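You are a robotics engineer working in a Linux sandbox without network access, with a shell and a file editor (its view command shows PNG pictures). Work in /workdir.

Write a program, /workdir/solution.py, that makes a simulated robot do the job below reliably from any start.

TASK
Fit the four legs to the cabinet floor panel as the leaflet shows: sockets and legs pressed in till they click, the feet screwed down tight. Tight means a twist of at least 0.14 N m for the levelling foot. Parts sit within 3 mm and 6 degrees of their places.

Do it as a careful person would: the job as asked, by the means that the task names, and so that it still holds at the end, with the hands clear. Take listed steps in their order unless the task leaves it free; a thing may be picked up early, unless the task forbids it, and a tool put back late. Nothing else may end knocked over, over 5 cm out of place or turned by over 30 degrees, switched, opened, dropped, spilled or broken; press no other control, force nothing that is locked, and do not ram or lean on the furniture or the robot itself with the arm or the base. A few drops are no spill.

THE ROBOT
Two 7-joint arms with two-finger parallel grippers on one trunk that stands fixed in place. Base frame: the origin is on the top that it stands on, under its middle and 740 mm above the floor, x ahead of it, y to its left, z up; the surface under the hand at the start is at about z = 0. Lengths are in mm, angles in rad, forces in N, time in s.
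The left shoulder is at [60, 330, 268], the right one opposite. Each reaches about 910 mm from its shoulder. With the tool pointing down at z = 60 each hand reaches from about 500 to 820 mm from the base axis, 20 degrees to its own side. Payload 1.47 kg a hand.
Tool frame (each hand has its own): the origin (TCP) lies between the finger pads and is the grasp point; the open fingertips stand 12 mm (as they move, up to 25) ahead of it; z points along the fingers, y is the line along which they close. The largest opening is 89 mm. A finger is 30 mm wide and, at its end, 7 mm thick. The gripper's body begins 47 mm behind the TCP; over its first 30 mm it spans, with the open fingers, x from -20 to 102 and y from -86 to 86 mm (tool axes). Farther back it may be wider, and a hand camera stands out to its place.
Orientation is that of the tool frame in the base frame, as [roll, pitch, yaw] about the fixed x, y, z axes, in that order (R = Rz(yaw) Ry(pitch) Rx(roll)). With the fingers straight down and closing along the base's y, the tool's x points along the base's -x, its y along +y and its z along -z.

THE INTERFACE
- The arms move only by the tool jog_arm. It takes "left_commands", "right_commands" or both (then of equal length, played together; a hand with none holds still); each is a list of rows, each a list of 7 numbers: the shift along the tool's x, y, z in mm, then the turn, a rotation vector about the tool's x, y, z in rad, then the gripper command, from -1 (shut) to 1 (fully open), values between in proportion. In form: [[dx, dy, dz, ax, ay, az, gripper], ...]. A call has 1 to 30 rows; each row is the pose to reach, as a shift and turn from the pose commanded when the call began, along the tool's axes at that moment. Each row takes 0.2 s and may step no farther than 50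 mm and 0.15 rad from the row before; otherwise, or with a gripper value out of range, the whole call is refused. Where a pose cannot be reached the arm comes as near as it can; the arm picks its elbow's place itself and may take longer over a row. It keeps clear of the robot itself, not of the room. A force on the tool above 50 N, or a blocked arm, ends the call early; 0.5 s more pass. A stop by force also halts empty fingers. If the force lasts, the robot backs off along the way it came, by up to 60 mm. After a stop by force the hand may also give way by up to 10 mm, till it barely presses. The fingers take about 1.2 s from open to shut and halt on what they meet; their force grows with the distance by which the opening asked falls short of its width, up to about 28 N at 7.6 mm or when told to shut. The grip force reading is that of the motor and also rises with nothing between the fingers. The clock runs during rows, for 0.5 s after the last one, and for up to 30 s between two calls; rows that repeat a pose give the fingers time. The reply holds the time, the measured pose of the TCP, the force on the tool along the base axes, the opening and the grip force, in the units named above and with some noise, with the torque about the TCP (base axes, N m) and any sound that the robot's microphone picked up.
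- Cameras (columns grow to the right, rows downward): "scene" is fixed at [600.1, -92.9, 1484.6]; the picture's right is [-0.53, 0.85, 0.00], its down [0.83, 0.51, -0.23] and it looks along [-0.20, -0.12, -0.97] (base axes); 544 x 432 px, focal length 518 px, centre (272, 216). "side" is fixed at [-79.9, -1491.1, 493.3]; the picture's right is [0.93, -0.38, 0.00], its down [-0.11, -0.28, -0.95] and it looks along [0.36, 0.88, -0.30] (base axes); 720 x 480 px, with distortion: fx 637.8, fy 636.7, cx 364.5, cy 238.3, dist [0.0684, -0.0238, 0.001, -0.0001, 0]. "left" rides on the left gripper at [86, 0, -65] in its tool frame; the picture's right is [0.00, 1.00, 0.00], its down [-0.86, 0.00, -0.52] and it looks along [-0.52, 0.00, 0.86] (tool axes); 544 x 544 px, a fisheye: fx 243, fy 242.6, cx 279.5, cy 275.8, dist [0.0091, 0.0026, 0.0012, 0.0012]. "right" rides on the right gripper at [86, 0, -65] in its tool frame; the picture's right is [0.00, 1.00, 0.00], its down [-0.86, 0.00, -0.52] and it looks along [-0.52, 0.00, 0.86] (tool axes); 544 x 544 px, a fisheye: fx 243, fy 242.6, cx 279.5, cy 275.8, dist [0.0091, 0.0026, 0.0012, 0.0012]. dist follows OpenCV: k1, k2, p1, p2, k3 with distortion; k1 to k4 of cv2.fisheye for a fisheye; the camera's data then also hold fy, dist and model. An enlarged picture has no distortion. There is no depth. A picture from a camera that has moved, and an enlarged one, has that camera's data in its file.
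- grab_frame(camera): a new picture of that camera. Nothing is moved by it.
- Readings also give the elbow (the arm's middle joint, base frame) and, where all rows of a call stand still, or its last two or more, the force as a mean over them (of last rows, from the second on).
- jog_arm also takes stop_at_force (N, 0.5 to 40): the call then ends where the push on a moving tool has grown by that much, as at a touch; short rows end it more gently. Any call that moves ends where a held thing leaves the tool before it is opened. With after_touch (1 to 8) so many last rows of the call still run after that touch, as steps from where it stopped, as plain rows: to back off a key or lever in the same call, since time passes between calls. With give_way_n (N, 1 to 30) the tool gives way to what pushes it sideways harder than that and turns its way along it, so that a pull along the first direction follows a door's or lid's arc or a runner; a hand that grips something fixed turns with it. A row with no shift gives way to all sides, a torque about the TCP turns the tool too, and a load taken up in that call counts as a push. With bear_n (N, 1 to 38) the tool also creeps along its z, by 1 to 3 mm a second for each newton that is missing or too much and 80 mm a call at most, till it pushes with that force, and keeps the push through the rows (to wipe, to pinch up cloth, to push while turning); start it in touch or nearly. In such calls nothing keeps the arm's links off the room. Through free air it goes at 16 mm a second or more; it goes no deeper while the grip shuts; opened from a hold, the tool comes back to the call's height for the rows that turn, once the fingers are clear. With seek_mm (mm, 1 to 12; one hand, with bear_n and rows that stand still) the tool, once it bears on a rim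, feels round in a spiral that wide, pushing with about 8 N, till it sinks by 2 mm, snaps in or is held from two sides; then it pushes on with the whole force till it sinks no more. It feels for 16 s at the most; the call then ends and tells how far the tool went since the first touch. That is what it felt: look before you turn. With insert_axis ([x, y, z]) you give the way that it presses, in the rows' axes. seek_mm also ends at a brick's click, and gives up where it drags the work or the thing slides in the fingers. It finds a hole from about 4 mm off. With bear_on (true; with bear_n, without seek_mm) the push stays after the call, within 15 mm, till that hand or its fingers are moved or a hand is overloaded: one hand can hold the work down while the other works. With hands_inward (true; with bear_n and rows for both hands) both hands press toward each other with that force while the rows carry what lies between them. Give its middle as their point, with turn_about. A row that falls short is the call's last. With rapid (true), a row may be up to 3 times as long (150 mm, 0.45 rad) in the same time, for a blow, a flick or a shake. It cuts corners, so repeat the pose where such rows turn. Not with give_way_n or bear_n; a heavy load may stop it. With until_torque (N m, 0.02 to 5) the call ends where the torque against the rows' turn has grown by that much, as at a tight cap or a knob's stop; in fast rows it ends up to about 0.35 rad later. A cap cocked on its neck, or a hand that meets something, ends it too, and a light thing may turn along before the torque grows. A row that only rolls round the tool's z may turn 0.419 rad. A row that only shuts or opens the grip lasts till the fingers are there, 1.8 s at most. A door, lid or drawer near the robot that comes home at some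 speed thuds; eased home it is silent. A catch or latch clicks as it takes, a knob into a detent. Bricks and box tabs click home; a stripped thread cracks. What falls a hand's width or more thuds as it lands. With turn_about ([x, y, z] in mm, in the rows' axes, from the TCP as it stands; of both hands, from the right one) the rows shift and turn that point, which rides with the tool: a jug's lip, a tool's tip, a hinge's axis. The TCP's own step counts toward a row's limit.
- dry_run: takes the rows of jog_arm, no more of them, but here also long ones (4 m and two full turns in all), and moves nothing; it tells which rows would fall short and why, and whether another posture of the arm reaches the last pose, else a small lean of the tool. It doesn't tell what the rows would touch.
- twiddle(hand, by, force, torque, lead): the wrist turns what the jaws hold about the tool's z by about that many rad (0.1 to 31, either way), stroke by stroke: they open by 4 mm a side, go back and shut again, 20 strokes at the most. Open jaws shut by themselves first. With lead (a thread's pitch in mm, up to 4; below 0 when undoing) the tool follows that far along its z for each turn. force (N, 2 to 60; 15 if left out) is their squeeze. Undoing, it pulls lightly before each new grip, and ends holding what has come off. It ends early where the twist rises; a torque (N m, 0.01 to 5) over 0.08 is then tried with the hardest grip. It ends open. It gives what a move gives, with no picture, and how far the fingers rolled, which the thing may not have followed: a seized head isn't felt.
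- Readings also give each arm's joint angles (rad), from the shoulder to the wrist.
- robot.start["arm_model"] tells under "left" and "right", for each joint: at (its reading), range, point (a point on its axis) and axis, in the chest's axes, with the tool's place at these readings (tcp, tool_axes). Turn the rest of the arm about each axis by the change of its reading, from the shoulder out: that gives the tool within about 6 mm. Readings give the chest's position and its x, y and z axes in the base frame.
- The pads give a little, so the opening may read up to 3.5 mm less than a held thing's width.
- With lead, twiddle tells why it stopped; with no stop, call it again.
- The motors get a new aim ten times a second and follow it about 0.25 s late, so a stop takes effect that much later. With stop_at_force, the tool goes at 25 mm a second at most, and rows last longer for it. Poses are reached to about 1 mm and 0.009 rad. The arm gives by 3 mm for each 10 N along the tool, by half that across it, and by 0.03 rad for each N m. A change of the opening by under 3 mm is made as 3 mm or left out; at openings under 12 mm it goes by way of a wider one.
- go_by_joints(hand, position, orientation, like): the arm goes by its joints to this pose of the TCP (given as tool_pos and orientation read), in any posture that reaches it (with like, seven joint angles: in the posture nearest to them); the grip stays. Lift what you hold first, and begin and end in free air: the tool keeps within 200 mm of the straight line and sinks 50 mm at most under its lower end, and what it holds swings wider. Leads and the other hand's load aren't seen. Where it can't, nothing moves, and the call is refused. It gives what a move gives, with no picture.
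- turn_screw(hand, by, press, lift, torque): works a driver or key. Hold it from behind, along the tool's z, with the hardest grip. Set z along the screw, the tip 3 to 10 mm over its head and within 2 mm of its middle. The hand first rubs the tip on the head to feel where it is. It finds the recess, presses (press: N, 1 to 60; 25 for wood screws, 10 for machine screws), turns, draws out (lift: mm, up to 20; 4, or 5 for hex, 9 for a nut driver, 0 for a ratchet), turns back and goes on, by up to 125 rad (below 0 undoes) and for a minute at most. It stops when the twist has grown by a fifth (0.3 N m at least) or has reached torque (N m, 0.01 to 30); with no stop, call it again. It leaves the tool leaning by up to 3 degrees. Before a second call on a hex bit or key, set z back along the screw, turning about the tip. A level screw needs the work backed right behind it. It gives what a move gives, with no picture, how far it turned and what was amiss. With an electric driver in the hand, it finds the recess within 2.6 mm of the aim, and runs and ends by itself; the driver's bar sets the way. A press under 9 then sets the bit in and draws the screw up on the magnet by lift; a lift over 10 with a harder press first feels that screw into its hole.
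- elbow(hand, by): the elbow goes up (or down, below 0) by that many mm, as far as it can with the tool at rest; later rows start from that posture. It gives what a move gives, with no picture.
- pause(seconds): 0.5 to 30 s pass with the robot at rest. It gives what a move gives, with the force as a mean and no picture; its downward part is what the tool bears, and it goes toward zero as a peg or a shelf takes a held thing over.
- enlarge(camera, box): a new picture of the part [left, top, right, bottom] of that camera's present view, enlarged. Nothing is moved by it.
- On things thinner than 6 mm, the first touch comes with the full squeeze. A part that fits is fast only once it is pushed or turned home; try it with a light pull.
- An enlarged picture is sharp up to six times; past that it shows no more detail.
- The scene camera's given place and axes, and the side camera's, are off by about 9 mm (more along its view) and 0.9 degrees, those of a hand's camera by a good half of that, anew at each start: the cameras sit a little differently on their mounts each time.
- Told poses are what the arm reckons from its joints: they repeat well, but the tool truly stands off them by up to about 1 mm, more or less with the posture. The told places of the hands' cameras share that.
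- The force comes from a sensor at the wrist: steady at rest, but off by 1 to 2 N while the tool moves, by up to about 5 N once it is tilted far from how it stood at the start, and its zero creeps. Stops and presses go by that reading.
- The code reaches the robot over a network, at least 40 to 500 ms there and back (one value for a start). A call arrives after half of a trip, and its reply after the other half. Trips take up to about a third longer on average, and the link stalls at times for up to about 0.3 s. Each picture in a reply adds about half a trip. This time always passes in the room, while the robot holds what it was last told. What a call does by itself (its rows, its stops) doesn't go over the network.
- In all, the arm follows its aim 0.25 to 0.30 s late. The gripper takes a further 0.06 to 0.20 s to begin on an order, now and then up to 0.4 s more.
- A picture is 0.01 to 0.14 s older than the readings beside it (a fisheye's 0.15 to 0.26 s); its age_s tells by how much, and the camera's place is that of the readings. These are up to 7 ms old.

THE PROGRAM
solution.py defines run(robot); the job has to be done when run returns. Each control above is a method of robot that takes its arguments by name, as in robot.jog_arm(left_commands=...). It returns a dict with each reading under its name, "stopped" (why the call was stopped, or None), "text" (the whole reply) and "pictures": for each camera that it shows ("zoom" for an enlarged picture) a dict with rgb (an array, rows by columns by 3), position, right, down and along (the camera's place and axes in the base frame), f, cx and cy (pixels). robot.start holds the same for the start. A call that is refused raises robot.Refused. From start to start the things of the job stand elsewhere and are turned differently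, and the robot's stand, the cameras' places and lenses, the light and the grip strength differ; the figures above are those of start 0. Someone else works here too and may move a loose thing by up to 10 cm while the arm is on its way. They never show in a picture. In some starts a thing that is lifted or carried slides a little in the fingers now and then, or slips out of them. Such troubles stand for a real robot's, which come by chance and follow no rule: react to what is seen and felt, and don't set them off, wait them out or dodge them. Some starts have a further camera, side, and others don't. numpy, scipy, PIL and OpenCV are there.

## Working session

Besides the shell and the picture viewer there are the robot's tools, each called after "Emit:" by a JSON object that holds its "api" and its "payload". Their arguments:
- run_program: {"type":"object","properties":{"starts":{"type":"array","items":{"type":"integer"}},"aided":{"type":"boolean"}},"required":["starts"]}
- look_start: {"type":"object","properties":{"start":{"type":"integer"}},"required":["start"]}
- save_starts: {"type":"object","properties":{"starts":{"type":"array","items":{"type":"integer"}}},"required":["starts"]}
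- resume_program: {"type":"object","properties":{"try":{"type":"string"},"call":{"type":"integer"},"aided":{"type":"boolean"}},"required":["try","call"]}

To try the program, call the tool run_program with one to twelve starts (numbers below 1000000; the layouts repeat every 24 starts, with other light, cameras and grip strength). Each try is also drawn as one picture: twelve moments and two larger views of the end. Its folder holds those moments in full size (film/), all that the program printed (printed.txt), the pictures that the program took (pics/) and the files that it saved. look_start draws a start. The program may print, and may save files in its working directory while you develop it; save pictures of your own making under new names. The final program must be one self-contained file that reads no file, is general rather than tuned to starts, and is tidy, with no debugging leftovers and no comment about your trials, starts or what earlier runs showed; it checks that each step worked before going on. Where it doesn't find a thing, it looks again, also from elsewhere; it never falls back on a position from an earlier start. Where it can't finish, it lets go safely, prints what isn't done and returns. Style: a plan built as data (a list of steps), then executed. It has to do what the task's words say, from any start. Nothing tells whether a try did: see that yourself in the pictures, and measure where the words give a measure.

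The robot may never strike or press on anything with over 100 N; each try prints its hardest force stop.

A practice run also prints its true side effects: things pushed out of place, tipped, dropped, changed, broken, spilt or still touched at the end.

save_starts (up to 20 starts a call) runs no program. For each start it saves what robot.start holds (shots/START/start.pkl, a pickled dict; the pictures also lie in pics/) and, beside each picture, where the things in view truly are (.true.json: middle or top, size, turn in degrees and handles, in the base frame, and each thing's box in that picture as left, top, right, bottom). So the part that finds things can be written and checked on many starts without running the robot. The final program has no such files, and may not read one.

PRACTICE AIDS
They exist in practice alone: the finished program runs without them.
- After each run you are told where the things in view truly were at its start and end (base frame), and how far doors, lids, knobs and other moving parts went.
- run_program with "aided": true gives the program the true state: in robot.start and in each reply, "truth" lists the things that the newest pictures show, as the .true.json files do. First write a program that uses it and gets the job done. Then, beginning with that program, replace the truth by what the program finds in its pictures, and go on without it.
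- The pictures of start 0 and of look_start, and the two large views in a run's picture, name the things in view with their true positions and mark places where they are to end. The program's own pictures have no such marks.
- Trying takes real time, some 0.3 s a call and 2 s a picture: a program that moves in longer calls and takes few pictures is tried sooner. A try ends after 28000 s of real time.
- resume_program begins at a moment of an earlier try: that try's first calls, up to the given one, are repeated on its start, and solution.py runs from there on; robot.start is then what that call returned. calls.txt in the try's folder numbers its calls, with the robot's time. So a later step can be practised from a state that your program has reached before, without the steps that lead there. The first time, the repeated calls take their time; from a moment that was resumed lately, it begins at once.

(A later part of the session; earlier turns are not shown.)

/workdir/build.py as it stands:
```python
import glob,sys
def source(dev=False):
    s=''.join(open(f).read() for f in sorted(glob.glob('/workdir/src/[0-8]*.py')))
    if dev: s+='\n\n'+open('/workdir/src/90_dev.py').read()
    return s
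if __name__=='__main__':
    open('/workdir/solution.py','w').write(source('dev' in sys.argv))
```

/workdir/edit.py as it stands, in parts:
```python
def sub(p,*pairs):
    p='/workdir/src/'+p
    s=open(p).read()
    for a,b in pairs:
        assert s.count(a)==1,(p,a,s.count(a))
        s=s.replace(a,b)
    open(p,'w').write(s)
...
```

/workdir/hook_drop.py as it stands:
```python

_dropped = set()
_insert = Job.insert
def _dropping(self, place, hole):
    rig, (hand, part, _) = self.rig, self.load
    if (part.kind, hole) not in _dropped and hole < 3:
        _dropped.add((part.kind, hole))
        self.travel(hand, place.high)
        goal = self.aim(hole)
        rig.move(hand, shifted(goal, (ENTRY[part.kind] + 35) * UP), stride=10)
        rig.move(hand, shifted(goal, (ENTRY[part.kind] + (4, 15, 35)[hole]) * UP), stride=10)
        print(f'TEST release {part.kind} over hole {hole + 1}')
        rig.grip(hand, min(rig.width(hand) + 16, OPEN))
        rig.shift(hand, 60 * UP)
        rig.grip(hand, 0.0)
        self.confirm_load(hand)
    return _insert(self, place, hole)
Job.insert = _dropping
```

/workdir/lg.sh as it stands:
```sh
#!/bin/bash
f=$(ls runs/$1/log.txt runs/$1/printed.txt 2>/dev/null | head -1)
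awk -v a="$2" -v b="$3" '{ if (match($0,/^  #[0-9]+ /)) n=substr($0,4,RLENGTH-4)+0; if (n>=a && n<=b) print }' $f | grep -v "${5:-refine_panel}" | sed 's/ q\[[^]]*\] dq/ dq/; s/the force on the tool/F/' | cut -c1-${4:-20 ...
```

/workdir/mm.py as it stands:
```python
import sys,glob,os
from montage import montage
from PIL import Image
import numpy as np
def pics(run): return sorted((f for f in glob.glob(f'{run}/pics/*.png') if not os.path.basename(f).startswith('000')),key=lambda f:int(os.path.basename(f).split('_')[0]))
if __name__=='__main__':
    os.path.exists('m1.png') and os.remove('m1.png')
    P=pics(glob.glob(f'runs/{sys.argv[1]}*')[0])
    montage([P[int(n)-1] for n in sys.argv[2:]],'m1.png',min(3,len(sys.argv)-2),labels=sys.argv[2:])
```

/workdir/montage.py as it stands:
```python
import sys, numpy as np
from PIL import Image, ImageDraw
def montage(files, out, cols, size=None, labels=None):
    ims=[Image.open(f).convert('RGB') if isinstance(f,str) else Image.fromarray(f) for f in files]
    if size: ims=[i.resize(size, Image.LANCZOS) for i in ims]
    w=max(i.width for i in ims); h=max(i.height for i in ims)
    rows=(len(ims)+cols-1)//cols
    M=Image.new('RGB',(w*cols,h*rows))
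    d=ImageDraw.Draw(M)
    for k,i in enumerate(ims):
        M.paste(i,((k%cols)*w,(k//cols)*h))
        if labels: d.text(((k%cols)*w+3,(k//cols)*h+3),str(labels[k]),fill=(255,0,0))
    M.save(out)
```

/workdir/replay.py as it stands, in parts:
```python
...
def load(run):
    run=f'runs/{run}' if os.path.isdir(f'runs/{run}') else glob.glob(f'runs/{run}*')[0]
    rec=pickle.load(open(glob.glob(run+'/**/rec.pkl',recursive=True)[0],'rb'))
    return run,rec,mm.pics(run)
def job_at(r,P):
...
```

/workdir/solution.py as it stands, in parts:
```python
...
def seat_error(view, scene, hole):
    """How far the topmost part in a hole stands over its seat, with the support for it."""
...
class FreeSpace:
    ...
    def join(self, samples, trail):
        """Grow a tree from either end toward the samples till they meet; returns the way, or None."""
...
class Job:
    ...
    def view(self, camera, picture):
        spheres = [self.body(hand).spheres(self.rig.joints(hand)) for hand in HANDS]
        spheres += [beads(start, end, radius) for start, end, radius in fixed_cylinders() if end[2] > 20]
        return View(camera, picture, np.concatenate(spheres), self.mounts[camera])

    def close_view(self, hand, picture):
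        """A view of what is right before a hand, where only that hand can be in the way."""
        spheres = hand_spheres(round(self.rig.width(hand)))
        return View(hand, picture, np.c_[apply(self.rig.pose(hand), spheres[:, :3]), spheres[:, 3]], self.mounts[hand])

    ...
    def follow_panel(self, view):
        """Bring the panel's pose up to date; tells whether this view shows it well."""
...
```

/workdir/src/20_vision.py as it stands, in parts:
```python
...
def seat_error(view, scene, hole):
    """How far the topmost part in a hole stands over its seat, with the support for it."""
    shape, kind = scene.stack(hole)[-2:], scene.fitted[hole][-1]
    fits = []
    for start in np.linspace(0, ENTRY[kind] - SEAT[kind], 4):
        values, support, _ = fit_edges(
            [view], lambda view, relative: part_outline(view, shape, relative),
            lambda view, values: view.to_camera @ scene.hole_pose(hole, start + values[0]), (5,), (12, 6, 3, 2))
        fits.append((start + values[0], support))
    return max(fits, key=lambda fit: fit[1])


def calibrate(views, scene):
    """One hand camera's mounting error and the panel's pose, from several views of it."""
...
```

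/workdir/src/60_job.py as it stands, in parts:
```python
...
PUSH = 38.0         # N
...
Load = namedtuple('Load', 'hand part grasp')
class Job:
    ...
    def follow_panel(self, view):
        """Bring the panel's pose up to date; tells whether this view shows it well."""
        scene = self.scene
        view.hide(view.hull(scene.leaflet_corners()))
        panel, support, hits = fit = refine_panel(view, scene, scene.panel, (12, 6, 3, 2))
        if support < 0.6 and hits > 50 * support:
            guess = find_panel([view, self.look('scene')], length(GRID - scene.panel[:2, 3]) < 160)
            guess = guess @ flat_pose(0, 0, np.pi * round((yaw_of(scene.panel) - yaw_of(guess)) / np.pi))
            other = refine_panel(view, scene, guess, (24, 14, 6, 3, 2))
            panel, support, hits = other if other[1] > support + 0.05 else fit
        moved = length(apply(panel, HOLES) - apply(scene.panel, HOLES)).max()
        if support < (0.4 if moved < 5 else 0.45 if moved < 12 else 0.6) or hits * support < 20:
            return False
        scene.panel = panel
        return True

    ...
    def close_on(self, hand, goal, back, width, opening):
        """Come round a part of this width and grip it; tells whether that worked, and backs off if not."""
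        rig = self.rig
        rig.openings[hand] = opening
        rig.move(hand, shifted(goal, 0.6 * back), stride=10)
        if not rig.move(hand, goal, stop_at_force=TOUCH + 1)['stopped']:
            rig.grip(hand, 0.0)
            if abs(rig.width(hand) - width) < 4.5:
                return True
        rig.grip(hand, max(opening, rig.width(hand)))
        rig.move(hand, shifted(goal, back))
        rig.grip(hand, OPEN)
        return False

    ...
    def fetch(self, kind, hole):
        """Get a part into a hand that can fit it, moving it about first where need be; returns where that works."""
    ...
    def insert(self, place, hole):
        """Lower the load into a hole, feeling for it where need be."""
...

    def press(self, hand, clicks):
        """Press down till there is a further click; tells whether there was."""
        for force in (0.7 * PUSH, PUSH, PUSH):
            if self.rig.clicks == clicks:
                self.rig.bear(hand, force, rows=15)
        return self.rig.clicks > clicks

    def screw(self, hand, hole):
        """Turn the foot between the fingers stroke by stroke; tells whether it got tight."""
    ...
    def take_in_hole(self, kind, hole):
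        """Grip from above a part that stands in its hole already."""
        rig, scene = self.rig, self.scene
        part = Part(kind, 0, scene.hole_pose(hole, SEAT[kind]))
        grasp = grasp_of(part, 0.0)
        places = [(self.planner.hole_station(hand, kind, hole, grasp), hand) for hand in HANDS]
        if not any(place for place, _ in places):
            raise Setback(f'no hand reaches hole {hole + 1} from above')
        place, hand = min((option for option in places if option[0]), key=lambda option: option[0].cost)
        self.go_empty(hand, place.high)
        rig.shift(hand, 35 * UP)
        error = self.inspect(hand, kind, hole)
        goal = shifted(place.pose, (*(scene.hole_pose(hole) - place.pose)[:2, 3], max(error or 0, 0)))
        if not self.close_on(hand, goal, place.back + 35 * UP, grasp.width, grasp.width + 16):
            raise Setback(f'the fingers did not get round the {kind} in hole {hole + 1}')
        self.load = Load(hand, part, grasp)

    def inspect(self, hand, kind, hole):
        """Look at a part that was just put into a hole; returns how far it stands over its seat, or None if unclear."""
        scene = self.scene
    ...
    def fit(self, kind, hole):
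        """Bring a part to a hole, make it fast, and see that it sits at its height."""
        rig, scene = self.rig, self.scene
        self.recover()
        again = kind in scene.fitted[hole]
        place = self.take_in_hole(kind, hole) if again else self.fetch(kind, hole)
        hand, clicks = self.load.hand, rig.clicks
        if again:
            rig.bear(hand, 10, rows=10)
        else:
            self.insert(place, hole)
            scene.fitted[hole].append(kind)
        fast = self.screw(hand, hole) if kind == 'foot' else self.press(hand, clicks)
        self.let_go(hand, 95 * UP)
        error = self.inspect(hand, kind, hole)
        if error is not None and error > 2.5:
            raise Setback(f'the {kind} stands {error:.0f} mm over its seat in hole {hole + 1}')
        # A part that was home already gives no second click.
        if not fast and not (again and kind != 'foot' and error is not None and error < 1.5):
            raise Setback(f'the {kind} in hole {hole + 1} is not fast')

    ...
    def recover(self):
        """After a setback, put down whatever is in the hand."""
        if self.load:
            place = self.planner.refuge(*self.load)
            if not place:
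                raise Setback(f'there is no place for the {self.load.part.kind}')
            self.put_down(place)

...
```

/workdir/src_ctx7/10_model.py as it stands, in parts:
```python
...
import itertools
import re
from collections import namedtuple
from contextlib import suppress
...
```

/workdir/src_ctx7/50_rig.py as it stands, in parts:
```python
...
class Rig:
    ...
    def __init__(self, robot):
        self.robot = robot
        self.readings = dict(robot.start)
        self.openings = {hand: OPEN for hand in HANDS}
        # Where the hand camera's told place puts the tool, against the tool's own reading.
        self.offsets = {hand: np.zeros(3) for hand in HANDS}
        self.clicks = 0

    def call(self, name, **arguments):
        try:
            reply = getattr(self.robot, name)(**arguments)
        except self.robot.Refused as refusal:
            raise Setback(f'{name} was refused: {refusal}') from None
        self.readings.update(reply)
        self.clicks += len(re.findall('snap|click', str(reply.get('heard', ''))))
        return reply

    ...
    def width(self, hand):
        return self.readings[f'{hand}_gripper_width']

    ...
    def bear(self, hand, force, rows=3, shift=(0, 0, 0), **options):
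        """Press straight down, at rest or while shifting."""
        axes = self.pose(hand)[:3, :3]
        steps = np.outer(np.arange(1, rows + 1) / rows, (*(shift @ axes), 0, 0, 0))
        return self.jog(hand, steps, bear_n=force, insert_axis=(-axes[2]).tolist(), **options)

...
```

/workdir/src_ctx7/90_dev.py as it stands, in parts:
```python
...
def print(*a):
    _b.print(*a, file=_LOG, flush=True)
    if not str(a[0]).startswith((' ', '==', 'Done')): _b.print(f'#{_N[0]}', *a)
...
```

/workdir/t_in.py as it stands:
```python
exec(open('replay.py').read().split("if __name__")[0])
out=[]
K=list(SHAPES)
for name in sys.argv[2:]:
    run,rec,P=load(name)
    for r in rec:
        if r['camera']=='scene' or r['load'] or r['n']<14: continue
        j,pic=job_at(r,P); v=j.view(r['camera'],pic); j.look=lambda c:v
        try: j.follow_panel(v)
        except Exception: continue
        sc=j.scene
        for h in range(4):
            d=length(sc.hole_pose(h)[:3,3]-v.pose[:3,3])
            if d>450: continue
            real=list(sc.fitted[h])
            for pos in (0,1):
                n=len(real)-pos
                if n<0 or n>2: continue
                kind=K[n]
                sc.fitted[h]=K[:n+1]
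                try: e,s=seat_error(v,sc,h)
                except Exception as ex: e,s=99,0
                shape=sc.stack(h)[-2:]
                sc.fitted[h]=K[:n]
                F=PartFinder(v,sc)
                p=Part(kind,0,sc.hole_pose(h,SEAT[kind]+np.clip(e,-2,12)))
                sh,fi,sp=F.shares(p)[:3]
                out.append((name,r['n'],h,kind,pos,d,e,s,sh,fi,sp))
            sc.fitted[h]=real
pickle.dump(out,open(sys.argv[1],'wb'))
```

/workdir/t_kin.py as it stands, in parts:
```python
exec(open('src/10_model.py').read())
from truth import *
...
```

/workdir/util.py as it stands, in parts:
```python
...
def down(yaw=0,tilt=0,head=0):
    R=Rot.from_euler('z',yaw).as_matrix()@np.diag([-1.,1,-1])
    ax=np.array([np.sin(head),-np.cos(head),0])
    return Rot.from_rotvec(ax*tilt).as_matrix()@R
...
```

```bash
cd /workdir && python3 - <<'E'
from edit import *
sub('50_rig.py',
('        self.clicks = 0\n','        self.clicked = False\n'),
("""        self.clicks += len(re.findall('snap|click', str(reply.get('heard', ''))))
""","""        self.clicked |= any(sound in str(reply.get('heard')) for sound in ('snap', 'click'))
"""))
sub('10_model.py',('import re\n',''))
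sub('20_vision.py',("    return max(fits, key=lambda fit: fit[1])\n\n\ndef calibrate","    return max(fits, key=lambda fit: fit[1] - 0.005 * abs(fit[0]))\n\n\ndef calibrate"))
sub('60_job.py',
('''        place = self.take_in_hole(kind, hole) if again else self.fetch(kind, hole)
        hand, clicks = self.load.hand, rig.clicks
        if again:
            rig.bear(hand, 10, rows=10)
        else:
            self.insert(place, hole)
            scene.fitted[hole].append(kind)
        fast = self.screw(hand, hole) if kind == 'foot' else self.press(hand, clicks)
''','''        if again:
            self.take_in_hole(kind, hole)
        else:
            self.insert(self.fetch(kind, hole), hole)
            scene.fitted[hole].append(kind)
        hand = self.load.hand
        # A part that was home already gives no second click.
        fast = self.screw(hand, hole) if kind == 'foot' else self.press(hand) or again
'''),
('''        rig, scene = self.rig, self.scene
        self.recover()
''','''        scene = self.scene
        self.recover()
'''),
('''        # A part that was home already gives no second click.
        if not fast and not (again and kind != 'foot' and error is not None and error < 1.5):
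''','''        if not fast:
'''),
('''    def press(self, hand, clicks):
        """Press down till there is a further click; tells whether there was."""
        for force in (0.7 * PUSH, PUSH, PUSH):
            if self.rig.clicks == clicks:
                self.rig.bear(hand, force, rows=15)
        return self.rig.clicks > clicks
''','''    def press(self, hand):
        """Press the load down till it clicks; tells whether it did."""
        for force in (0.7 * PUSH, PUSH, PUSH):
            if not self.rig.clicked:
                self.rig.bear(hand, force, rows=15)
        return self.rig.clicked
'''),
('''            if abs(rig.width(hand) - width) < 4.5:
                return True
''','''            if abs(rig.width(hand) - width) < 4.5:
                rig.clicked = False
                return True
'''),
('''        """Grip from above a part that stands in its hole already."""''','''        """Grip from above a part that stands in its hole already, and ease it down."""'''),
('''        self.load = Load(hand, part, grasp)

''','''        self.load = Load(hand, part, grasp)
        rig.bear(hand, 10, rows=10)

'''))
E
grep -n 're\.' src/[1-6]*.py | grep -v -e 'are\.' -e 'ere\.' -e 'ure\.' | head; export OMP_NUM_THREADS=1 OPENBLAS_NUM_THREADS=1; (python3 t_in.py in1.pkl 034_start41 034_start76 034_start77 034_start78 034_start79 035_start82 & python3 t_in.py in2.pkl 034_start80 034_start81 034_start82 034_start83 034_start84 034_start87; wait)
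python3 - <<'E'
import pickle,numpy as np
np.set_printoptions(suppress=True,precision=2,linewidth=200)
o=pickle.load(open('in1.pkl','rb'))+pickle.load(open('in2.pkl','rb'))
print('negatives'); 
for x in sorted([x for x in o if x[4]==0 and x[8]>0.1 and x[7]>0.25 and x[9]>0.3],key=lambda x:-x[7]): print(x[:5],np.array(x[5:]))
print('positives high')
for x in o:
    if x[4]==1 and abs(x[6])>2.5 and x[7]>0.35: print(x[:5],np.array(x[5:]))
E
```

```text
src/20_vision.py:280:        return score.max(), yaw, tuple(GRID.reshape(-1, 2)[np.argmax(score)])
negatives
('035_start82', 20, 0, 'socket', 0) [323.99  -0.69   0.98   0.79   0.98   0.  ]
('035_start82', 39, 2, 'socket', 0) [326.25   3.16   0.95   0.8    1.     0.  ]
('035_start82', 31, 1, 'socket', 0) [325.74   2.67   0.93   0.79   1.     0.  ]
('035_start82', 87, 0, 'foot', 0) [321.8    8.31   0.68   0.63   0.98   0.  ]
('035_start82', 76, 2, 'leg', 0) [340.54   1.89   0.65   0.48   0.92   0.  ]
('035_start82', 92, 1, 'foot', 0) [322.14   7.65   0.57   0.62   0.97   0.  ]
('035_start82', 50, 0, 'leg', 0) [326.     1.01   0.52   0.41   0.95   0.  ]
('035_start82', 127, 2, 'foot', 0) [251.39   7.93   0.52   0.64   0.98   0.  ]
('034_start80', 29, 0, 'leg', 0) [314.26  18.69   0.46   0.41   0.32   0.53]
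('035_start82', 130, 2, 'foot', 0) [343.72  -1.18   0.46   0.48   0.96   0.  ]
('035_start82', 68, 2, 'leg', 0) [250.89   2.23   0.43   0.55   0.97   0.01]
('035_start82', 108, 2, 'foot', 0) [344.9    7.49   0.39   0.49   1.     0.22]
('035_start82', 69, 2, 'leg', 0) [314.47   1.34   0.33   0.34   0.91   0.01]
('035_start82', 119, 2, 'foot', 0) [347.51  11.49   0.32   0.66   0.99   0.16]
('034_start80', 20, 1, 'socket', 0) [439.88  26.25   0.32   0.8    0.48   0.16]
('034_start76', 24, 1, 'leg', 0) [185.39  24.63   0.3    0.29   0.42   0.35]
('035_start82', 112, 2, 'foot', 0) [402.91  20.17   0.29   0.62   0.73   0.15]
('034_start80', 27, 0, 'leg', 0) [366.21  18.38   0.27   0.33   0.32   0.07]
positives high
('034_start41', 48, 1, 'foot', 1) [381.2   -4.7    0.61   0.     0.     1.  ]
('034_start41', 51, 0, 'foot', 1) [366.45   7.7    0.97   0.     0.     1.  ]
('034_start76', 49, 1, 'foot', 1) [336.89  -3.47   0.58   0.     0.     1.  ]
('034_start76', 52, 0, 'foot', 1) [343.73  -3.92   0.56   0.     0.     1.  ]
('034_start76', 53, 0, 'foot', 1) [343.5   -4.15   0.48   0.     0.     1.  ]
('034_start77', 32, 0, 'leg', 1) [176.52  -3.56   0.37   0.05   0.82   0.03]
('034_start77', 45, 1, 'leg', 1) [410.82  -3.22   0.68   0.26   0.88   0.  ]
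('034_start77', 51, 3, 'leg', 1) [307.98   6.56   0.82   0.12   0.88   0.  ]
('034_start79', 50, 2, 'leg', 1) [273.7    3.04   0.62   0.47   0.95   0.  ]
('035_start82', 88, 0, 'foot', 1) [335.67   7.79   0.68   0.6    0.97   0.  ]
('035_start82', 93, 1, 'foot', 1) [338.32   8.75   0.66   0.64   0.98   0.  ]
('035_start82', 95, 1, 'foot', 1) [336.86  -3.21   0.5    0.     0.     1.  ]
('035_start82', 109, 1, 'foot', 1) [432.49  19.53   0.66   0.     0.     1.  ]
('035_start82', 128, 2, 'foot', 1) [335.21   7.7    0.51   0.63   0.98   0.  ]
('035_start82', 133, 3, 'leg', 1) [368.99   5.47   0.62   0.09   0.88   0.  ]
('035_start82', 134, 3, 'leg', 1) [368.98   5.96   0.42   0.09   0.85   0.  ]
('034_start80', 50, 1, 'foot', 1) [439.44  21.43   0.82   0.     0.     1.  ]
('034_start81', 38, 1, 'leg', 1) [207.65  10.29   0.67   0.1    0.82   0.  ]
('034_start81', 54, 0, 'foot', 1) [333.83  -3.8    0.62   0.     0.     1.  ]
('034_start82', 38, 2, 'leg', 1) [203.85   3.39   0.55   0.53   0.97   0.01]
('034_start82', 48, 1, 'foot', 1) [341.61  -3.47   0.58   0.     0.     1.  ]
('034_start84', 54, 0, 'foot', 1) [414.33  -4.81   0.52   0.     0.     1.  ]
```

```bash
cd /workdir && cat > t_insp.py <<'E'
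exec(open('replay.py').read().split("if __name__")[0])
for name in sys.argv[1:]:
    run,rec,P=load(name); prev=[[]]*4; out=[]
    for r in rec:
        ch=[h for h in range(4) if len(r['fitted'][h])>len(prev[h])]; prev=r['fitted']
        if not ch or r['load'] or r['camera']=='scene': continue
        j,pic=job_at(r,P); v=j.view(r['camera'],pic); j.look=lambda c:v; j.follow_panel(v)
        e,s=seat_error(j.close_view(r['camera'],pic),j.scene,ch[0]); out.append(f'{e:.1f}/{s:.2f}'+('!!' if e>2.5 and s>.5 else ''))
    print(name,' '.join(out))
E
export OMP_NUM_THREADS=1 OPENBLAS_NUM_THREADS=1; python3 t_insp.py $(ls runs | grep -e ^034 ) > p1.txt & python3 t_insp.py $(ls runs | grep -e ^023) > p2.txt; wait; cat p1.txt p2.txt; python3 build.py dev && cat hook_drop.py >> solution.py
```

```text
034_start41 0.2/0.91 0.1/0.90 0.4/0.96 0.2/0.94 0.3/0.60 0.4/0.46 0.2/0.42 -0.2/0.39 -1.0/0.72 -1.3/0.68 -1.8/0.59 -1.4/0.68
034_start76 0.5/0.94 0.2/0.83 0.7/0.96 0.6/0.95 0.5/0.69 0.5/0.52 0.8/0.58 0.8/0.57 -0.5/0.69 -0.4/0.65 -1.0/0.58 -0.9/0.63
034_start77 0.9/0.98 0.1/0.95 0.3/0.94 1.1/0.96 0.1/0.56 0.2/0.57 -0.0/0.47 0.4/0.32 -0.9/0.71 -0.6/0.66 -1.2/0.63 -1.1/0.73
034_start78 0.1/0.92 0.9/0.92 0.4/0.95 0.5/0.97 -0.2/0.42 0.6/0.32 0.3/0.41 0.3/0.41 -0.4/0.70 -0.2/0.54 -0.9/0.63 -1.2/0.68
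034_start79 0.5/0.89 0.4/0.93 0.5/0.88 0.6/0.88 0.6/0.62 0.6/0.59 -0.3/0.47 0.6/0.56 -0.4/0.69 -0.8/0.67 -0.5/0.64 -0.7/0.63
034_start80 0.3/0.94 0.6/0.96 0.7/0.94 0.4/0.95 0.4/0.61 0.3/0.47 -0.2/0.46 0.7/0.34 -0.5/0.67 -0.5/0.65 -0.5/0.65 -1.1/0.65
034_start81 0.4/0.95 0.3/0.84 0.4/0.93 0.5/0.95 0.5/0.64 0.6/0.61 0.3/0.40 1.1/0.60 -0.7/0.70 -0.5/0.69 -0.6/0.70 -0.7/0.73
034_start82 0.2/0.93 0.2/0.93 0.5/0.95 0.6/0.95 0.6/0.56 0.2/0.49 0.7/0.60 0.2/0.51 -0.9/0.67 -1.2/0.63 -1.5/0.59 -1.1/0.55
034_start83 0.6/0.96 0.4/0.86 0.4/0.92 0.6/0.90 0.4/0.43 0.6/0.49 0.3/0.66 0.4/0.57 -0.2/0.72 -0.6/0.66 -0.6/0.70 -0.6/0.69
034_start84 0.3/0.94 0.4/0.97 0.4/0.94 0.6/0.96 0.2/0.47 0.1/0.57 -0.3/0.21 0.0/0.42 -0.6/0.69 -1.1/0.69 -0.5/0.69 -0.8/0.70
034_start87 0.4/0.95 0.1/0.83 0.5/0.91 0.6/0.95 0.7/0.62 -0.2/0.50 0.7/0.38 0.5/0.48 -1.0/0.72 -0.5/0.72 -0.9/0.59 -1.4/0.62
034_start94 
023_start39 0.9/0.91 0.1/0.83 0.3/0.96 0.3/0.92 1.2/0.30 0.2/0.51 1.0/0.61 1.0/0.41 -0.5/0.60 2.2/0.56 -0.4/0.68 -0.7/0.67
023_start41 0.2/0.88 0.1/0.89 0.3/0.95 0.3/0.95 -0.3/0.52 0.2/0.41 0.4/0.52
023_start49 0.4/0.93 0.3/0.95 0.8/0.94 0.7/0.96 0.7/0.49 0.9/0.56 0.7/0.60 0.4/0.51 -0.1/0.67 -1.0/0.65 -1.0/0.70 -0.4/0.64
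023_start50 0.3/0.85 0.1/0.92 0.0/0.94 0.6/0.93 1.0/0.59 0.7/0.37 0.7/0.61 0.6/0.53 -0.6/0.68 -0.6/0.58 -0.8/0.55 -1.0/0.65
023_start52 0.6/0.90 0.3/0.88 0.9/0.96 0.7/0.92 0.5/0.54 0.8/0.54 0.4/0.52 1.2/0.60 -0.7/0.67 -0.8/0.63 -1.0/0.48 -0.6/0.62
023_start53 0.8/0.94 0.3/0.92 0.6/0.92 1.0/0.95 0.4/0.38 0.4/0.61 0.6/0.50 0.2/0.43 -0.7/0.71 -0.2/0.66 -0.5/0.65 -0.6/0.69
023_start54 0.3/0.94 0.3/0.95 0.4/0.94 0.5/0.94 0.6/0.66 1.0/0.54 0.4/0.62 0.5/0.59 -0.7/0.68 -0.5/0.66 -0.8/0.67 -1.0/0.67
023_start55 0.2/0.92 0.5/0.93 0.4/0.96 0.4/0.95 0.4/0.51 0.3/0.53 0.0/0.49 0.2/0.45 -0.2/0.68 -0.5/0.64 -0.1/0.56 -0.7/0.62
023_start64 0.2/0.93 0.0/0.95 0.6/0.92 0.4/0.97 0.9/0.50 0.3/0.43 0.5/0.35 -0.0/0.40 -0.8/0.69 -0.9/0.63 -0.6/0.70 -0.4/0.64
023_start65 0.5/0.90 0.4/0.88 0.3/0.95 0.2/0.86 0.4/0.58 0.6/0.48 0.3/0.65 0.7/0.48 -0.4/0.70 -0.8/0.70 -1.2/0.73 -0.8/0.71
023_start67 0.2/0.90 0.5/0.89 1.0/0.92 0.4/0.95 0.7/0.57 0.2/0.51 0.1/0.26 0.4/0.59 -0.7/0.66 -0.2/0.63 -0.3/0.65 -1.3/0.67
023_start68 0.1/0.98 0.4/0.78 1.1/0.91 0.8/0.92 0.9/0.42 0.5/0.33 0.4/0.51 0.6/0.46 -0.5/0.68 -0.7/0.64 -1.4/0.59 -1.0/0.60
```

Emit:
{"api": "run_program", "payload": {"starts": [77,81,83,84], "aided": true}}

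```text
start 77: the program ran to its end; ended at 1320 s after 588 calls; force stops 0; side effects: none; picture: runs/036_start77/film.png
truly, at the start (base frame, mm): cabinet floor panel middle [366.0, 92.0, 9.0], turned -88.0 degrees; corner socket middle [275.0, 408.0, 22.0], turned 37.0 degrees; threaded leg middle [399.0, 421.0, 16.0], turned -117.0 degrees; levelling foot middle [495.0, 568.0, 20.0], turned 155.0 degrees; corner socket middle [196.0, -350.0, 22.0], turned -59.0 degrees; threaded leg middle [285.0, -224.0, 16.0], turned -17.0 degrees; levelling foot middle [368.0, -385.0, 20.0], turned -179.0 degrees; corner socket middle [79.0, 120.0, 22.0], turned 131.0 degrees; threaded leg middle [309.0, 585.0, 16.0], turned -149.0 degrees; levelling foot middle [528.0, 391.0, 20.0], turned 38.0 degrees; corner socket middle [68.0, -118.0, 22.0], turned 178.0 degrees; threaded leg middle [393.0, -260.0, 16.0], turned 148.0 degrees; levelling foot middle [536.0, -328.0, 20.0], turned 5.0 degrees; leaflet middle [627.0, -8.0, 133.0], turned -88.0 degrees
truly, at the end (base frame, mm): cabinet floor panel middle [366.0, 93.0, 9.0], turned -88.0 degrees; corner socket middle [445.0, 271.0, 28.0], turned 9.0 degrees; threaded leg middle [445.0, 271.0, 76.0], turned -85.0 degrees; levelling foot middle [275.0, 265.0, 121.0], turned 80.0 degrees; corner socket middle [457.0, -79.0, 28.0], turned -175.0 degrees; threaded leg middle [287.0, -85.0, 76.0], turned -14.0 degrees; levelling foot middle [287.0, -85.0, 121.0], turned -150.0 degrees; corner socket middle [275.0, 265.0, 28.0], turned 90.0 degrees; threaded leg middle [275.0, 265.0, 76.0], turned -74.0 degrees; levelling foot middle [445.0, 271.0, 121.0], turned 16.0 degrees; corner socket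 middle [287.0, -85.0, 28.0], turned 116.0 degrees; threaded leg middle [457.0, -79.0, 76.0], turned -173.0 degrees; levelling foot middle [457.0, -79.0, 121.0], turned 5.0 degrees
#68 press in socket 1: a socket has slipped out of the right hand
#89 TEST release socket over hole 1
#93 press in socket 1: a socket has slipped out of the right hand
#97 press in socket 1: a socket has dropped into hole 1
#127 TEST release socket over hole 2
#131 press in socket 2: a socket has slipped out of the left hand
#135 press in socket 2: a socket has dropped into hole 2
#164 TEST release socket over hole 3
#168 press in socket 3: a socket has slipped out of the left hand
#172 press in socket 3: a socket has dropped into hole 3
#225 TEST release leg over hole 1
#229 press in leg 1: a leg has slipped out of the left hand
#233 press in leg 1: a leg has dropped into hole 1
#266 TEST release leg over hole 2
#270 press in leg 2: a leg has slipped out of the right hand
#274 press in leg 2: a leg has dropped into hole 2
#304 TEST release leg over hole 3
#308 press in leg 3: a leg has slipped out of the left hand
#312 press in leg 3: a leg has dropped into hole 3
#371 TEST release foot over hole 1
#375 screw down foot 1: a foot has slipped out of the left hand
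#379 screw down foot 1: a foot has dropped into hole 1
#429 TEST release foot over hole 2
#433 screw down foot 2: a foot has slipped out of the right hand
#449 screw down foot 2: a foot has dropped into hole 2
#504 TEST release foot over hole 3
#508 screw down foot 3: a foot has slipped out of the right hand
#512 screw down foot 3: a foot has dropped into hole 3

start 81: the program ran to its end; ended at 1479 s after 745 calls; force stops 0; side effects: none; picture: runs/036_start81/film.png
truly, at the start (base frame, mm): cabinet floor panel middle [340.0, -250.0, 9.0], turned -90.0 degrees; corner socket middle [392.0, 213.0, 22.0], turned -9.0 degrees; threaded leg middle [358.0, 47.0, 16.0], turned 153.0 degrees; levelling foot middle [121.0, -104.0, 20.0], turned 79.0 degrees; corner socket middle [431.0, -670.0, 22.0], turned -60.0 degrees; threaded leg middle [533.0, -382.0, 16.0], turned 89.0 degrees; levelling foot middle [230.0, -549.0, 20.0], turned 31.0 degrees; corner socket middle [238.0, 163.0, 22.0], turned -100.0 degrees; threaded leg middle [472.0, 48.0, 16.0], turned -125.0 degrees; levelling foot middle [140.0, 65.0, 20.0], turned 177.0 degrees; corner socket middle [41.0, -513.0, 22.0], turned 58.0 degrees; threaded leg middle [323.0, -707.0, 16.0], turned 125.0 degrees; levelling foot middle [450.0, -553.0, 20.0], turned -30.0 degrees; leaflet middle [685.0, -208.0, 133.0], turned -85.0 degrees
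truly, at the end (base frame, mm): cabinet floor panel middle [341.0, -251.0, 9.0], turned -90.0 degrees; corner socket middle [427.0, -77.0, 28.0], turned -50.0 degrees; threaded leg middle [257.0, -76.0, 76.0], turned 15.0 degrees; levelling foot middle [257.0, -76.0, 121.0], turned 33.0 degrees; corner socket middle [426.0, -427.0, 28.0], turned -42.0 degrees; threaded leg middle [426.0, -427.0, 76.0], turned 169.0 degrees; levelling foot middle [256.0, -426.0, 121.0], turned 14.0 degrees; corner socket middle [257.0, -76.0, 28.0], turned -109.0 degrees; threaded leg middle [427.0, -77.0, 76.0], turned 15.0 degrees; levelling foot middle [427.0, -77.0, 121.0], turned 97.0 degrees; corner socket middle [256.0, -426.0, 28.0], turned 136.0 degrees; threaded leg middle [256.0, -426.0, 76.0], turned -61.0 degrees; levelling foot middle [426.0, -427.0, 121.0], turned -44.0 degrees
#72 TEST release socket over hole 1
#76 press in socket 1: a socket has slipped out of the right hand
#80 press in socket 1: a socket has dropped into hole 1
#114 TEST release socket over hole 2
#118 press in socket 2: a socket has slipped out of the right hand
#122 press in socket 2: a socket has dropped into hole 2
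#150 TEST release socket over hole 3
#154 press in socket 3: a socket has slipped out of the right hand
#158 press in socket 3: a socket has dropped into hole 3
#208 TEST release leg over hole 1
#212 press in leg 1: a leg has slipped out of the right hand
#216 press in leg 1: a leg has dropped into hole 1
#250 TEST release leg over hole 2
#254 press in leg 2: a leg has slipped out of the right hand
#258 press in leg 2: a leg has dropped into hole 2
#286 TEST release leg over hole 3
#290 press in leg 3: a leg has slipped out of the right hand
#361 TEST release foot over hole 1
#365 screw down foot 1: a foot has slipped out of the right hand
#369 screw down foot 1: a foot has dropped into hole 1
#421 TEST release foot over hole 2
#425 screw down foot 2: a foot has slipped out of the right hand
#429 screw down foot 2: a foot has dropped into hole 2
#476 TEST release foot over hole 3
#480 screw down foot 3: a foot has slipped out of the right hand
#561 screw down foot 3: the foot does not go into hole 3
#657 screw down foot 3: the foot does not go into hole 3
#666 screw down foot 3: a foot has dropped into hole 3
#705 screw down foot 4: the foot has to be taken in another way

start 83: the program ran to its end; ended at 672 s after 383 calls; force stops 0; side effects: none; picture: runs/036_start83/film.png
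truly, at the start (base frame, mm): cabinet floor panel middle [366.0, 72.0, 9.0], turned -89.0 degrees; corner socket middle [232.0, 361.0, 22.0], turned -58.0 degrees; threaded leg middle [166.0, 33.0, 16.0], turned -105.0 degrees; levelling foot middle [277.0, 470.0, 20.0], turned 22.0 degrees; corner socket middle [191.0, -336.0, 22.0], turned 157.0 degrees; threaded leg middle [287.0, -245.0, 16.0], turned -13.0 degrees; levelling foot middle [576.0, -282.0, 20.0], turned -174.0 degrees; corner socket middle [519.0, 378.0, 22.0], turned -105.0 degrees; threaded leg middle [345.0, 377.0, 16.0], turned -179.0 degrees; levelling foot middle [30.0, 186.0, 20.0], turned 113.0 degrees; corner socket middle [346.0, -459.0, 22.0], turned 30.0 degrees; threaded leg middle [490.0, -227.0, 16.0], turned -86.0 degrees; levelling foot middle [310.0, -324.0, 20.0], turned -177.0 degrees; leaflet middle [667.0, 6.0, 133.0], turned -99.0 degrees
truly, at the end (base frame, mm): cabinet floor panel middle [366.0, 72.0, 9.0], turned -89.0 degrees; corner socket middle [279.0, 246.0, 28.0], turned -124.0 degrees; threaded leg middle [279.0, 246.0, 76.0], turned -16.0 degrees; levelling foot middle [277.0, 470.0, 20.0], turned 22.0 degrees; corner socket middle [282.0, -104.0, 28.0], turned 87.0 degrees; threaded leg middle [344.0, 116.0, 34.0], turned 84.0 degrees; levelling foot middle [576.0, -282.0, 20.0], turned -174.0 degrees; corner socket middle [449.0, 248.0, 28.0], turned -107.0 degrees; threaded leg middle [345.0, 377.0, 16.0], turned -179.0 degrees; levelling foot middle [30.0, 186.0, 20.0], turned 113.0 degrees; corner socket middle [452.0, -102.0, 28.0], turned 90.0 degrees; threaded leg middle [490.0, -227.0, 16.0], turned -86.0 degrees; levelling foot middle [310.0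, -324.0, 20.0], turned -177.0 degrees
#70 TEST release socket over hole 1
#74 press in socket 1: a socket has slipped out of the right hand
#78 press in socket 1: a socket has dropped into hole 1
#109 TEST release socket over hole 2
#113 press in socket 2: a socket has slipped out of the left hand
#117 press in socket 2: a socket has dropped into hole 2
#146 TEST release socket over hole 3
#150 press in socket 3: a socket has slipped out of the right hand
#154 press in socket 3: a socket has dropped into hole 3
#205 TEST release leg over hole 1
#209 press in leg 1: a leg has slipped out of the left hand
#213 press in leg 1: a leg has dropped into hole 1
#248 TEST release leg over hole 2
#252 press in leg 2: a leg has slipped out of the left hand
#291 press in leg 2: the leg in hole 2 is not fast
#304 press in leg 2: the fingers did not get round the leg in hole 2
#315 press in leg 2: the fingers did not get round the leg in hole 2
#326 press in leg 2: the fingers did not get round the leg in hole 2
#337 press in leg 2: the fingers did not get round the leg in hole 2
#348 press in leg 2: the fingers did not get round the leg in hole 2
#359 press in leg 2: the fingers did not get round the leg in hole 2
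#370 press in leg 2: the fingers did not get round the leg in hole 2
#381 press in leg 2: the fingers did not get round the leg in hole 2
#383 Not done: press in leg 2; press in leg 3; press in leg 4; screw down foot 1; screw down foot 2; screw down foot 3; screw down foot 4; take the hands away

start 84: the program ran to its end; ended at 1279 s after 610 calls; force stops 0; side effects: none; picture: runs/036_start84/film.png
truly, at the start (base frame, mm): cabinet floor panel middle [389.0, -229.0, 9.0], turned -41.0 degrees; corner socket middle [85.0, -63.0, 22.0], turned 88.0 degrees; threaded leg middle [304.0, 85.0, 16.0], turned -140.0 degrees; levelling foot middle [151.0, 13.0, 20.0], turned 151.0 degrees; corner socket middle [792.0, -403.0, 22.0], turned -86.0 degrees; threaded leg middle [336.0, -545.0, 16.0], turned 3.0 degrees; levelling foot middle [748.0, -266.0, 20.0], turned 146.0 degrees; corner socket middle [110.0, 96.0, 22.0], turned -32.0 degrees; threaded leg middle [231.0, 123.0, 16.0], turned -131.0 degrees; levelling foot middle [15.0, -154.0, 20.0], turned -175.0 degrees; corner socket middle [560.0, -539.0, 22.0], turned 11.0 degrees; threaded leg middle [659.0, -454.0, 16.0], turned -40.0 degrees; levelling foot middle [744.0, -540.0, 20.0], turned 144.0 degrees; leaflet middle [620.0, 46.0, 133.0], turned -41.0 degrees
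truly, at the end (base frame, mm): cabinet floor panel middle [390.0, -230.0, 9.0], turned -41.0 degrees; corner socket middle [202.0, -178.0, 28.0], turned 90.0 degrees; threaded leg middle [202.0, -178.0, 76.0], turned -23.0 degrees; levelling foot middle [202.0, -178.0, 121.0], turned 51.0 degrees; corner socket middle [577.0, -281.0, 28.0], turned -18.0 degrees; threaded leg middle [465.0, -409.0, 76.0], turned -15.0 degrees; levelling foot middle [577.0, -281.0, 121.0], turned 101.0 degrees; corner socket middle [314.0, -50.0, 28.0], turned -59.0 degrees; threaded leg middle [577.0, -281.0, 76.0], turned 61.0 degrees; levelling foot middle [314.0, -50.0, 121.0], turned 101.0 degrees; corner socket middle [465.0, -409.0, 28.0], turned 7.0 degrees; threaded leg middle [314.0, -50.0, 76.0], turned 4.0 degrees; levelling foot middle [465.0, -409.0, 121.0], turned 178.0 degrees; carpenter pencil middle [345.0, 414.0, 4.0], turned -59.0 degrees
#76 TEST release socket over hole 1
#80 press in socket 1: a socket has slipped out of the left hand
#84 press in socket 1: a socket has dropped into hole 1
#117 TEST release socket over hole 2
#121 press in socket 2: a socket has slipped out of the right hand
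#125 press in socket 2: a socket has dropped into hole 2
#153 TEST release socket over hole 3
#157 press in socket 3: a socket has slipped out of the right hand
#161 press in socket 3: a socket has dropped into hole 3
#213 TEST release leg over hole 1
#217 press in leg 1: a leg has slipped out of the left hand
#222 press in leg 1: a leg has dropped into hole 1
#257 TEST release leg over hole 2
#261 press in leg 2: a leg has slipped out of the right hand
#265 press in leg 2: a leg has dropped into hole 2
#295 TEST release leg over hole 3
#299 press in leg 3: a leg has slipped out of the right hand
#399 TEST release foot over hole 1
#403 screw down foot 1: a foot has slipped out of the right hand
#407 screw down foot 1: a foot has dropped into hole 1
#458 screw down foot 2: the foot has to be taken in another way
#469 TEST release foot over hole 2
#473 screw down foot 2: a foot has slipped out of the right hand
#477 screw down foot 2: a foot has dropped into hole 2
#525 TEST release foot over hole 3
#529 screw down foot 3: a foot has slipped out of the right hand
#533 screw down foot 3: a foot has dropped into hole 3
```

```bash
cd /workdir && ./lg.sh 036_start83 246 316 200 | grep -v 'go_ ' | grep -v -e notice -e 'sup 0.0' | head -90 | cut -c1-200
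```

```text
  #246 pic 42 left
    find_hold (0.2s) end [47.92  0.   46.61] d [-0.05  0.07 -1.16] tilt -0.2 sup 0.61 hits 35
  #247 t432 jog l [298.6 -99.3 149.1] tilt60 w32.4 F[0.3, 0.0, -0.1] 
  #248 t433 jog l [ 298.4 -101.   128.8] tilt60 w32.4 F[0.3, -0.1, 0.0] 
TEST release leg over hole 2
  #249 t434 jog l [ 298.4 -101.4  129.3] tilt60 w48.3 F[0.2, 0.0, 0.3] 
  #250 t436 jog l [ 299.  -100.3  189.7] tilt60 w48.1 F[0.2, -0.2, 0.3] 
  #251 t437 jog l [ 298.4 -100.8  189.5] tilt60 w0.0 F[0.1, -0.1, 0.1] 
  #252 t439 jog l [ 298.4 -100.8  189.4] tilt60 w16.1 F[0.1, 0.0, 0.1] 
press in leg 2: a leg has slipped out of the left hand
  #254 t442 jog l [ 305.1 -105.8  239.5] tilt0 w88.3 F[0.3, -0.1, 0.0] 
  #256 pic 43 left
    search (0.3s) f0(312,-324)r361e2.5 f0(30,184)r584e1.7 l0(260,-39,94)r602e5.8 l0(491,-227,-86)r334e1.2 l0(344,379,-178)r613e2.0 f0(275,471)r698e2.2
    visit (3.5s) [ 298. -101.    0.]
  #259 pic 44 left
    seat_error (0.0s) 26.6 sup 0.27
    search (0.3s) f0(30,184)r515e1.5 l0(263,-38,97)r396e2.6 f0(275,471)r636e1.8 f0(312,-324)r589e2.1 l0(344,379,-178)r553e2.1
    visit (2.8s) [260. -39.  34.]
    transfer (0.6s) right l0(263,-38,97)r396e2.6 angle -45 open 52.5 cost 1.3 hole [ 283.49 -104.07] spot None
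  #265 pic 45 right
    search (0.2s) f0(312,-322)r386e2.9 f0(577,-279)r475e2.9 l0(267,-37,104)r355e1.6 l0(491,-226,-86)r392e1.6
  #268 pic 46 right
    seat_error (0.0s) -1.1 sup 0.26
    search (0.4s) f0(311,-323)r427e1.8 l0(267,-37,104)r372e2.1 f0(274,471)r921e2.9 l0(488,-226,-90)r641e2.3 l0(343,380,-178)r534e3.6 f0(28,185)r902e1.8
    visit (3.1s) [267. -37.  34.]
  #270 t469 jog r [263.7 -23.6 109.7] tilt45 w52.9 F[0.1, 0.6, 0.4] 
  #271 t473 jog r [262.9 -22.3  50.8] tilt45 w52.9 F[0.0, 0.6, 0.3] {'stop_at_force': 6.0}
  #272 t474 jog r [262.6 -22.4  50.9] tilt45 w32.0 F[0.1, 0.7, 0.5] 
  #273 t476 jog r [262.5 -22.5 150.8] tilt45 w32.0 F[0.1, 0.7, -0.6] 
  #277 pic 47 right
    find_hold (0.2s) end [35.75  0.   59.3 ] d [ 1.53 -0.07  0.39] tilt 1.3 sup 0.25 hits 15
  #278 t484 jog r [299.4 -99.3 152.3] tilt45 w32.0 F[-0.2, 0.0, -0.6] 
  #279 t486 jog r [299.6 -99.2 122.1] tilt45 w32.0 F[-0.4, -0.2, -0.4] {'stop_at_force': 5.0}
  #280 t487 jog r [299.5 -99.3 121.1] tilt45 w32.0 F[-0.5, -0.2, -0.4] 
  #281 t489 jog r [299.9 -99.  118. ] tilt45 w32.0 F[-0.5, -0.4, 0.6] {'stop_at_force': 5.0} STOP stopped in row 4 (right hand): touch
  #282 t491 jog r [300.  -99.5 118. ] tilt45 w32.0 F[-2.6, -2.2, 9.3] {'bear_n': 10}
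  #283 t498 jog r [310.8 -97.1  83.9] tilt38 w31.5 F[-0.6, -0.4, 1.8] {'bear_n': 38.0, 'seek_mm': 5} he first touch=[10.9, 2.3, -34.0] STOP stopped in row 3 (right hand): it sank and bears again, or i
  #284 t502 jog r [312.2 -96.1  83.9] tilt38 w31.5 F[-5.4, -4.1, 26.7] {'bear_n': 26.599999999999998}
  #285 t506 jog r [313.4 -95.   78.7] tilt38 w31.5 F[-6.4, -3.3, 36.2] {'bear_n': 38.0}
  #286 t509 jog r [313.9 -94.4  73.6] tilt38 w31.5 F[-5.7, -2.9, 35.8] {'bear_n': 38.0}
  #287 t511 jog r [314.  -94.5  73.6] tilt38 w47.6 F[-0.1, -0.2, -0.1] 
  #288 t512 jog r [311.6 -97.1 156.5] tilt37 w47.1 F[-0.2, 0.0, -0.3] 
  #289 t514 jog r [311.9 -96.9 156.2] tilt38 w88.3 F[-0.4, 0.0, -0.3] 
  #291 pic 48 right
    seat_error (0.0s) 18.4 sup 0.27
    search (0.2s) f0(313,-322)r313e3.5 f0(29,185)r540e1.2
press in leg 2: the leg in hole 2 is not fast
  #295 t526 jog l [ 283.4 -104.9  200.9] tilt0 w88.3 F[0.1, 0.0, 0.2] 
  #296 t527 jog l [ 283.5 -104.8  201.1] tilt0 w88.3 F[0.1, 0.0, 0.1] 
  #298 pic 49 left
    search (0.2s) f0(312,-324)r308e1.5 f0(29,185)r552e1.9 l0(491,-226,-86)r366e1.1
  #299 t531 jog l [ 282.8 -104.3  155.3] tilt0 w48.3 F[0.1, -0.2, 0.1] 
  #300 t534 jog l [ 283.  -104.1   85.7] tilt0 w48.3 F[0.4, -0.2, 0.1] {'stop_at_force': 6.0}
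  #301 t536 jog l [ 282.9 -104.    85.3] tilt0 w0.0 F[0.2, -0.1, 0.1] 
  #302 t538 jog l [ 282.9 -104.    85.2] tilt0 w48.1 F[0.3, -0.1, 0.1] 
  #303 t539 jog l [ 282.3 -104.   203.6] tilt0 w48.1 F[0.2, -0.3, 0.2] 
  #304 t541 jog l [ 282.8 -104.1  203.2] tilt0 w88.8 F[0.3, 0.0, 0.2] 
press in leg 2: the fingers did not get round the leg in hole 2
  #306 t544 jog l [ 282.8 -104.8  201.4] tilt0 w88.8 F[0.2, -0.1, 0.0] 
  #307 t545 jog l [ 283.  -104.9  201.1] tilt0 w88.8 F[0.2, -0.1, 0.1] 
  #309 pic 50 left
    search (0.2s) f0(312,-324)r320e1.7 f0(29,185)r557e1.6 l0(491,-226,-86)r373e1.4
  #310 t548 jog l [ 282.9 -104.8  155.8] tilt0 w48.8 F[0.3, 0.0, 0.2] 
  #311 t552 jog l [ 283.3 -103.4   85.2] tilt1 w48.8 F[0.2, -0.1, 0.1] {'stop_at_force': 6.0}
  #312 t554 jog l [ 283.4 -103.2   85. ] tilt1 w0.0 F[0.1, -0.1, 0.2] 
  #313 t556 jog l [ 283.4 -103.2   84.9] tilt1 w48.3 F[0.1, -0.1, 0.2] 
  #314 t557 jog l [ 283.  -104.2  203.4] tilt0 w48.3 F[0.1, 0.0, 0.2] 
  #315 t559 jog l [ 283.1 -104.1  203. ] tilt0 w88.3 F[0.2, -0.2, 0.3] 
press in leg 2: the fingers did not get round the leg in hole 2
```

```bash
cd /workdir && python3 mm.py 036_start83 43 44 45 47 48 49
```

```text
(no output)
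```

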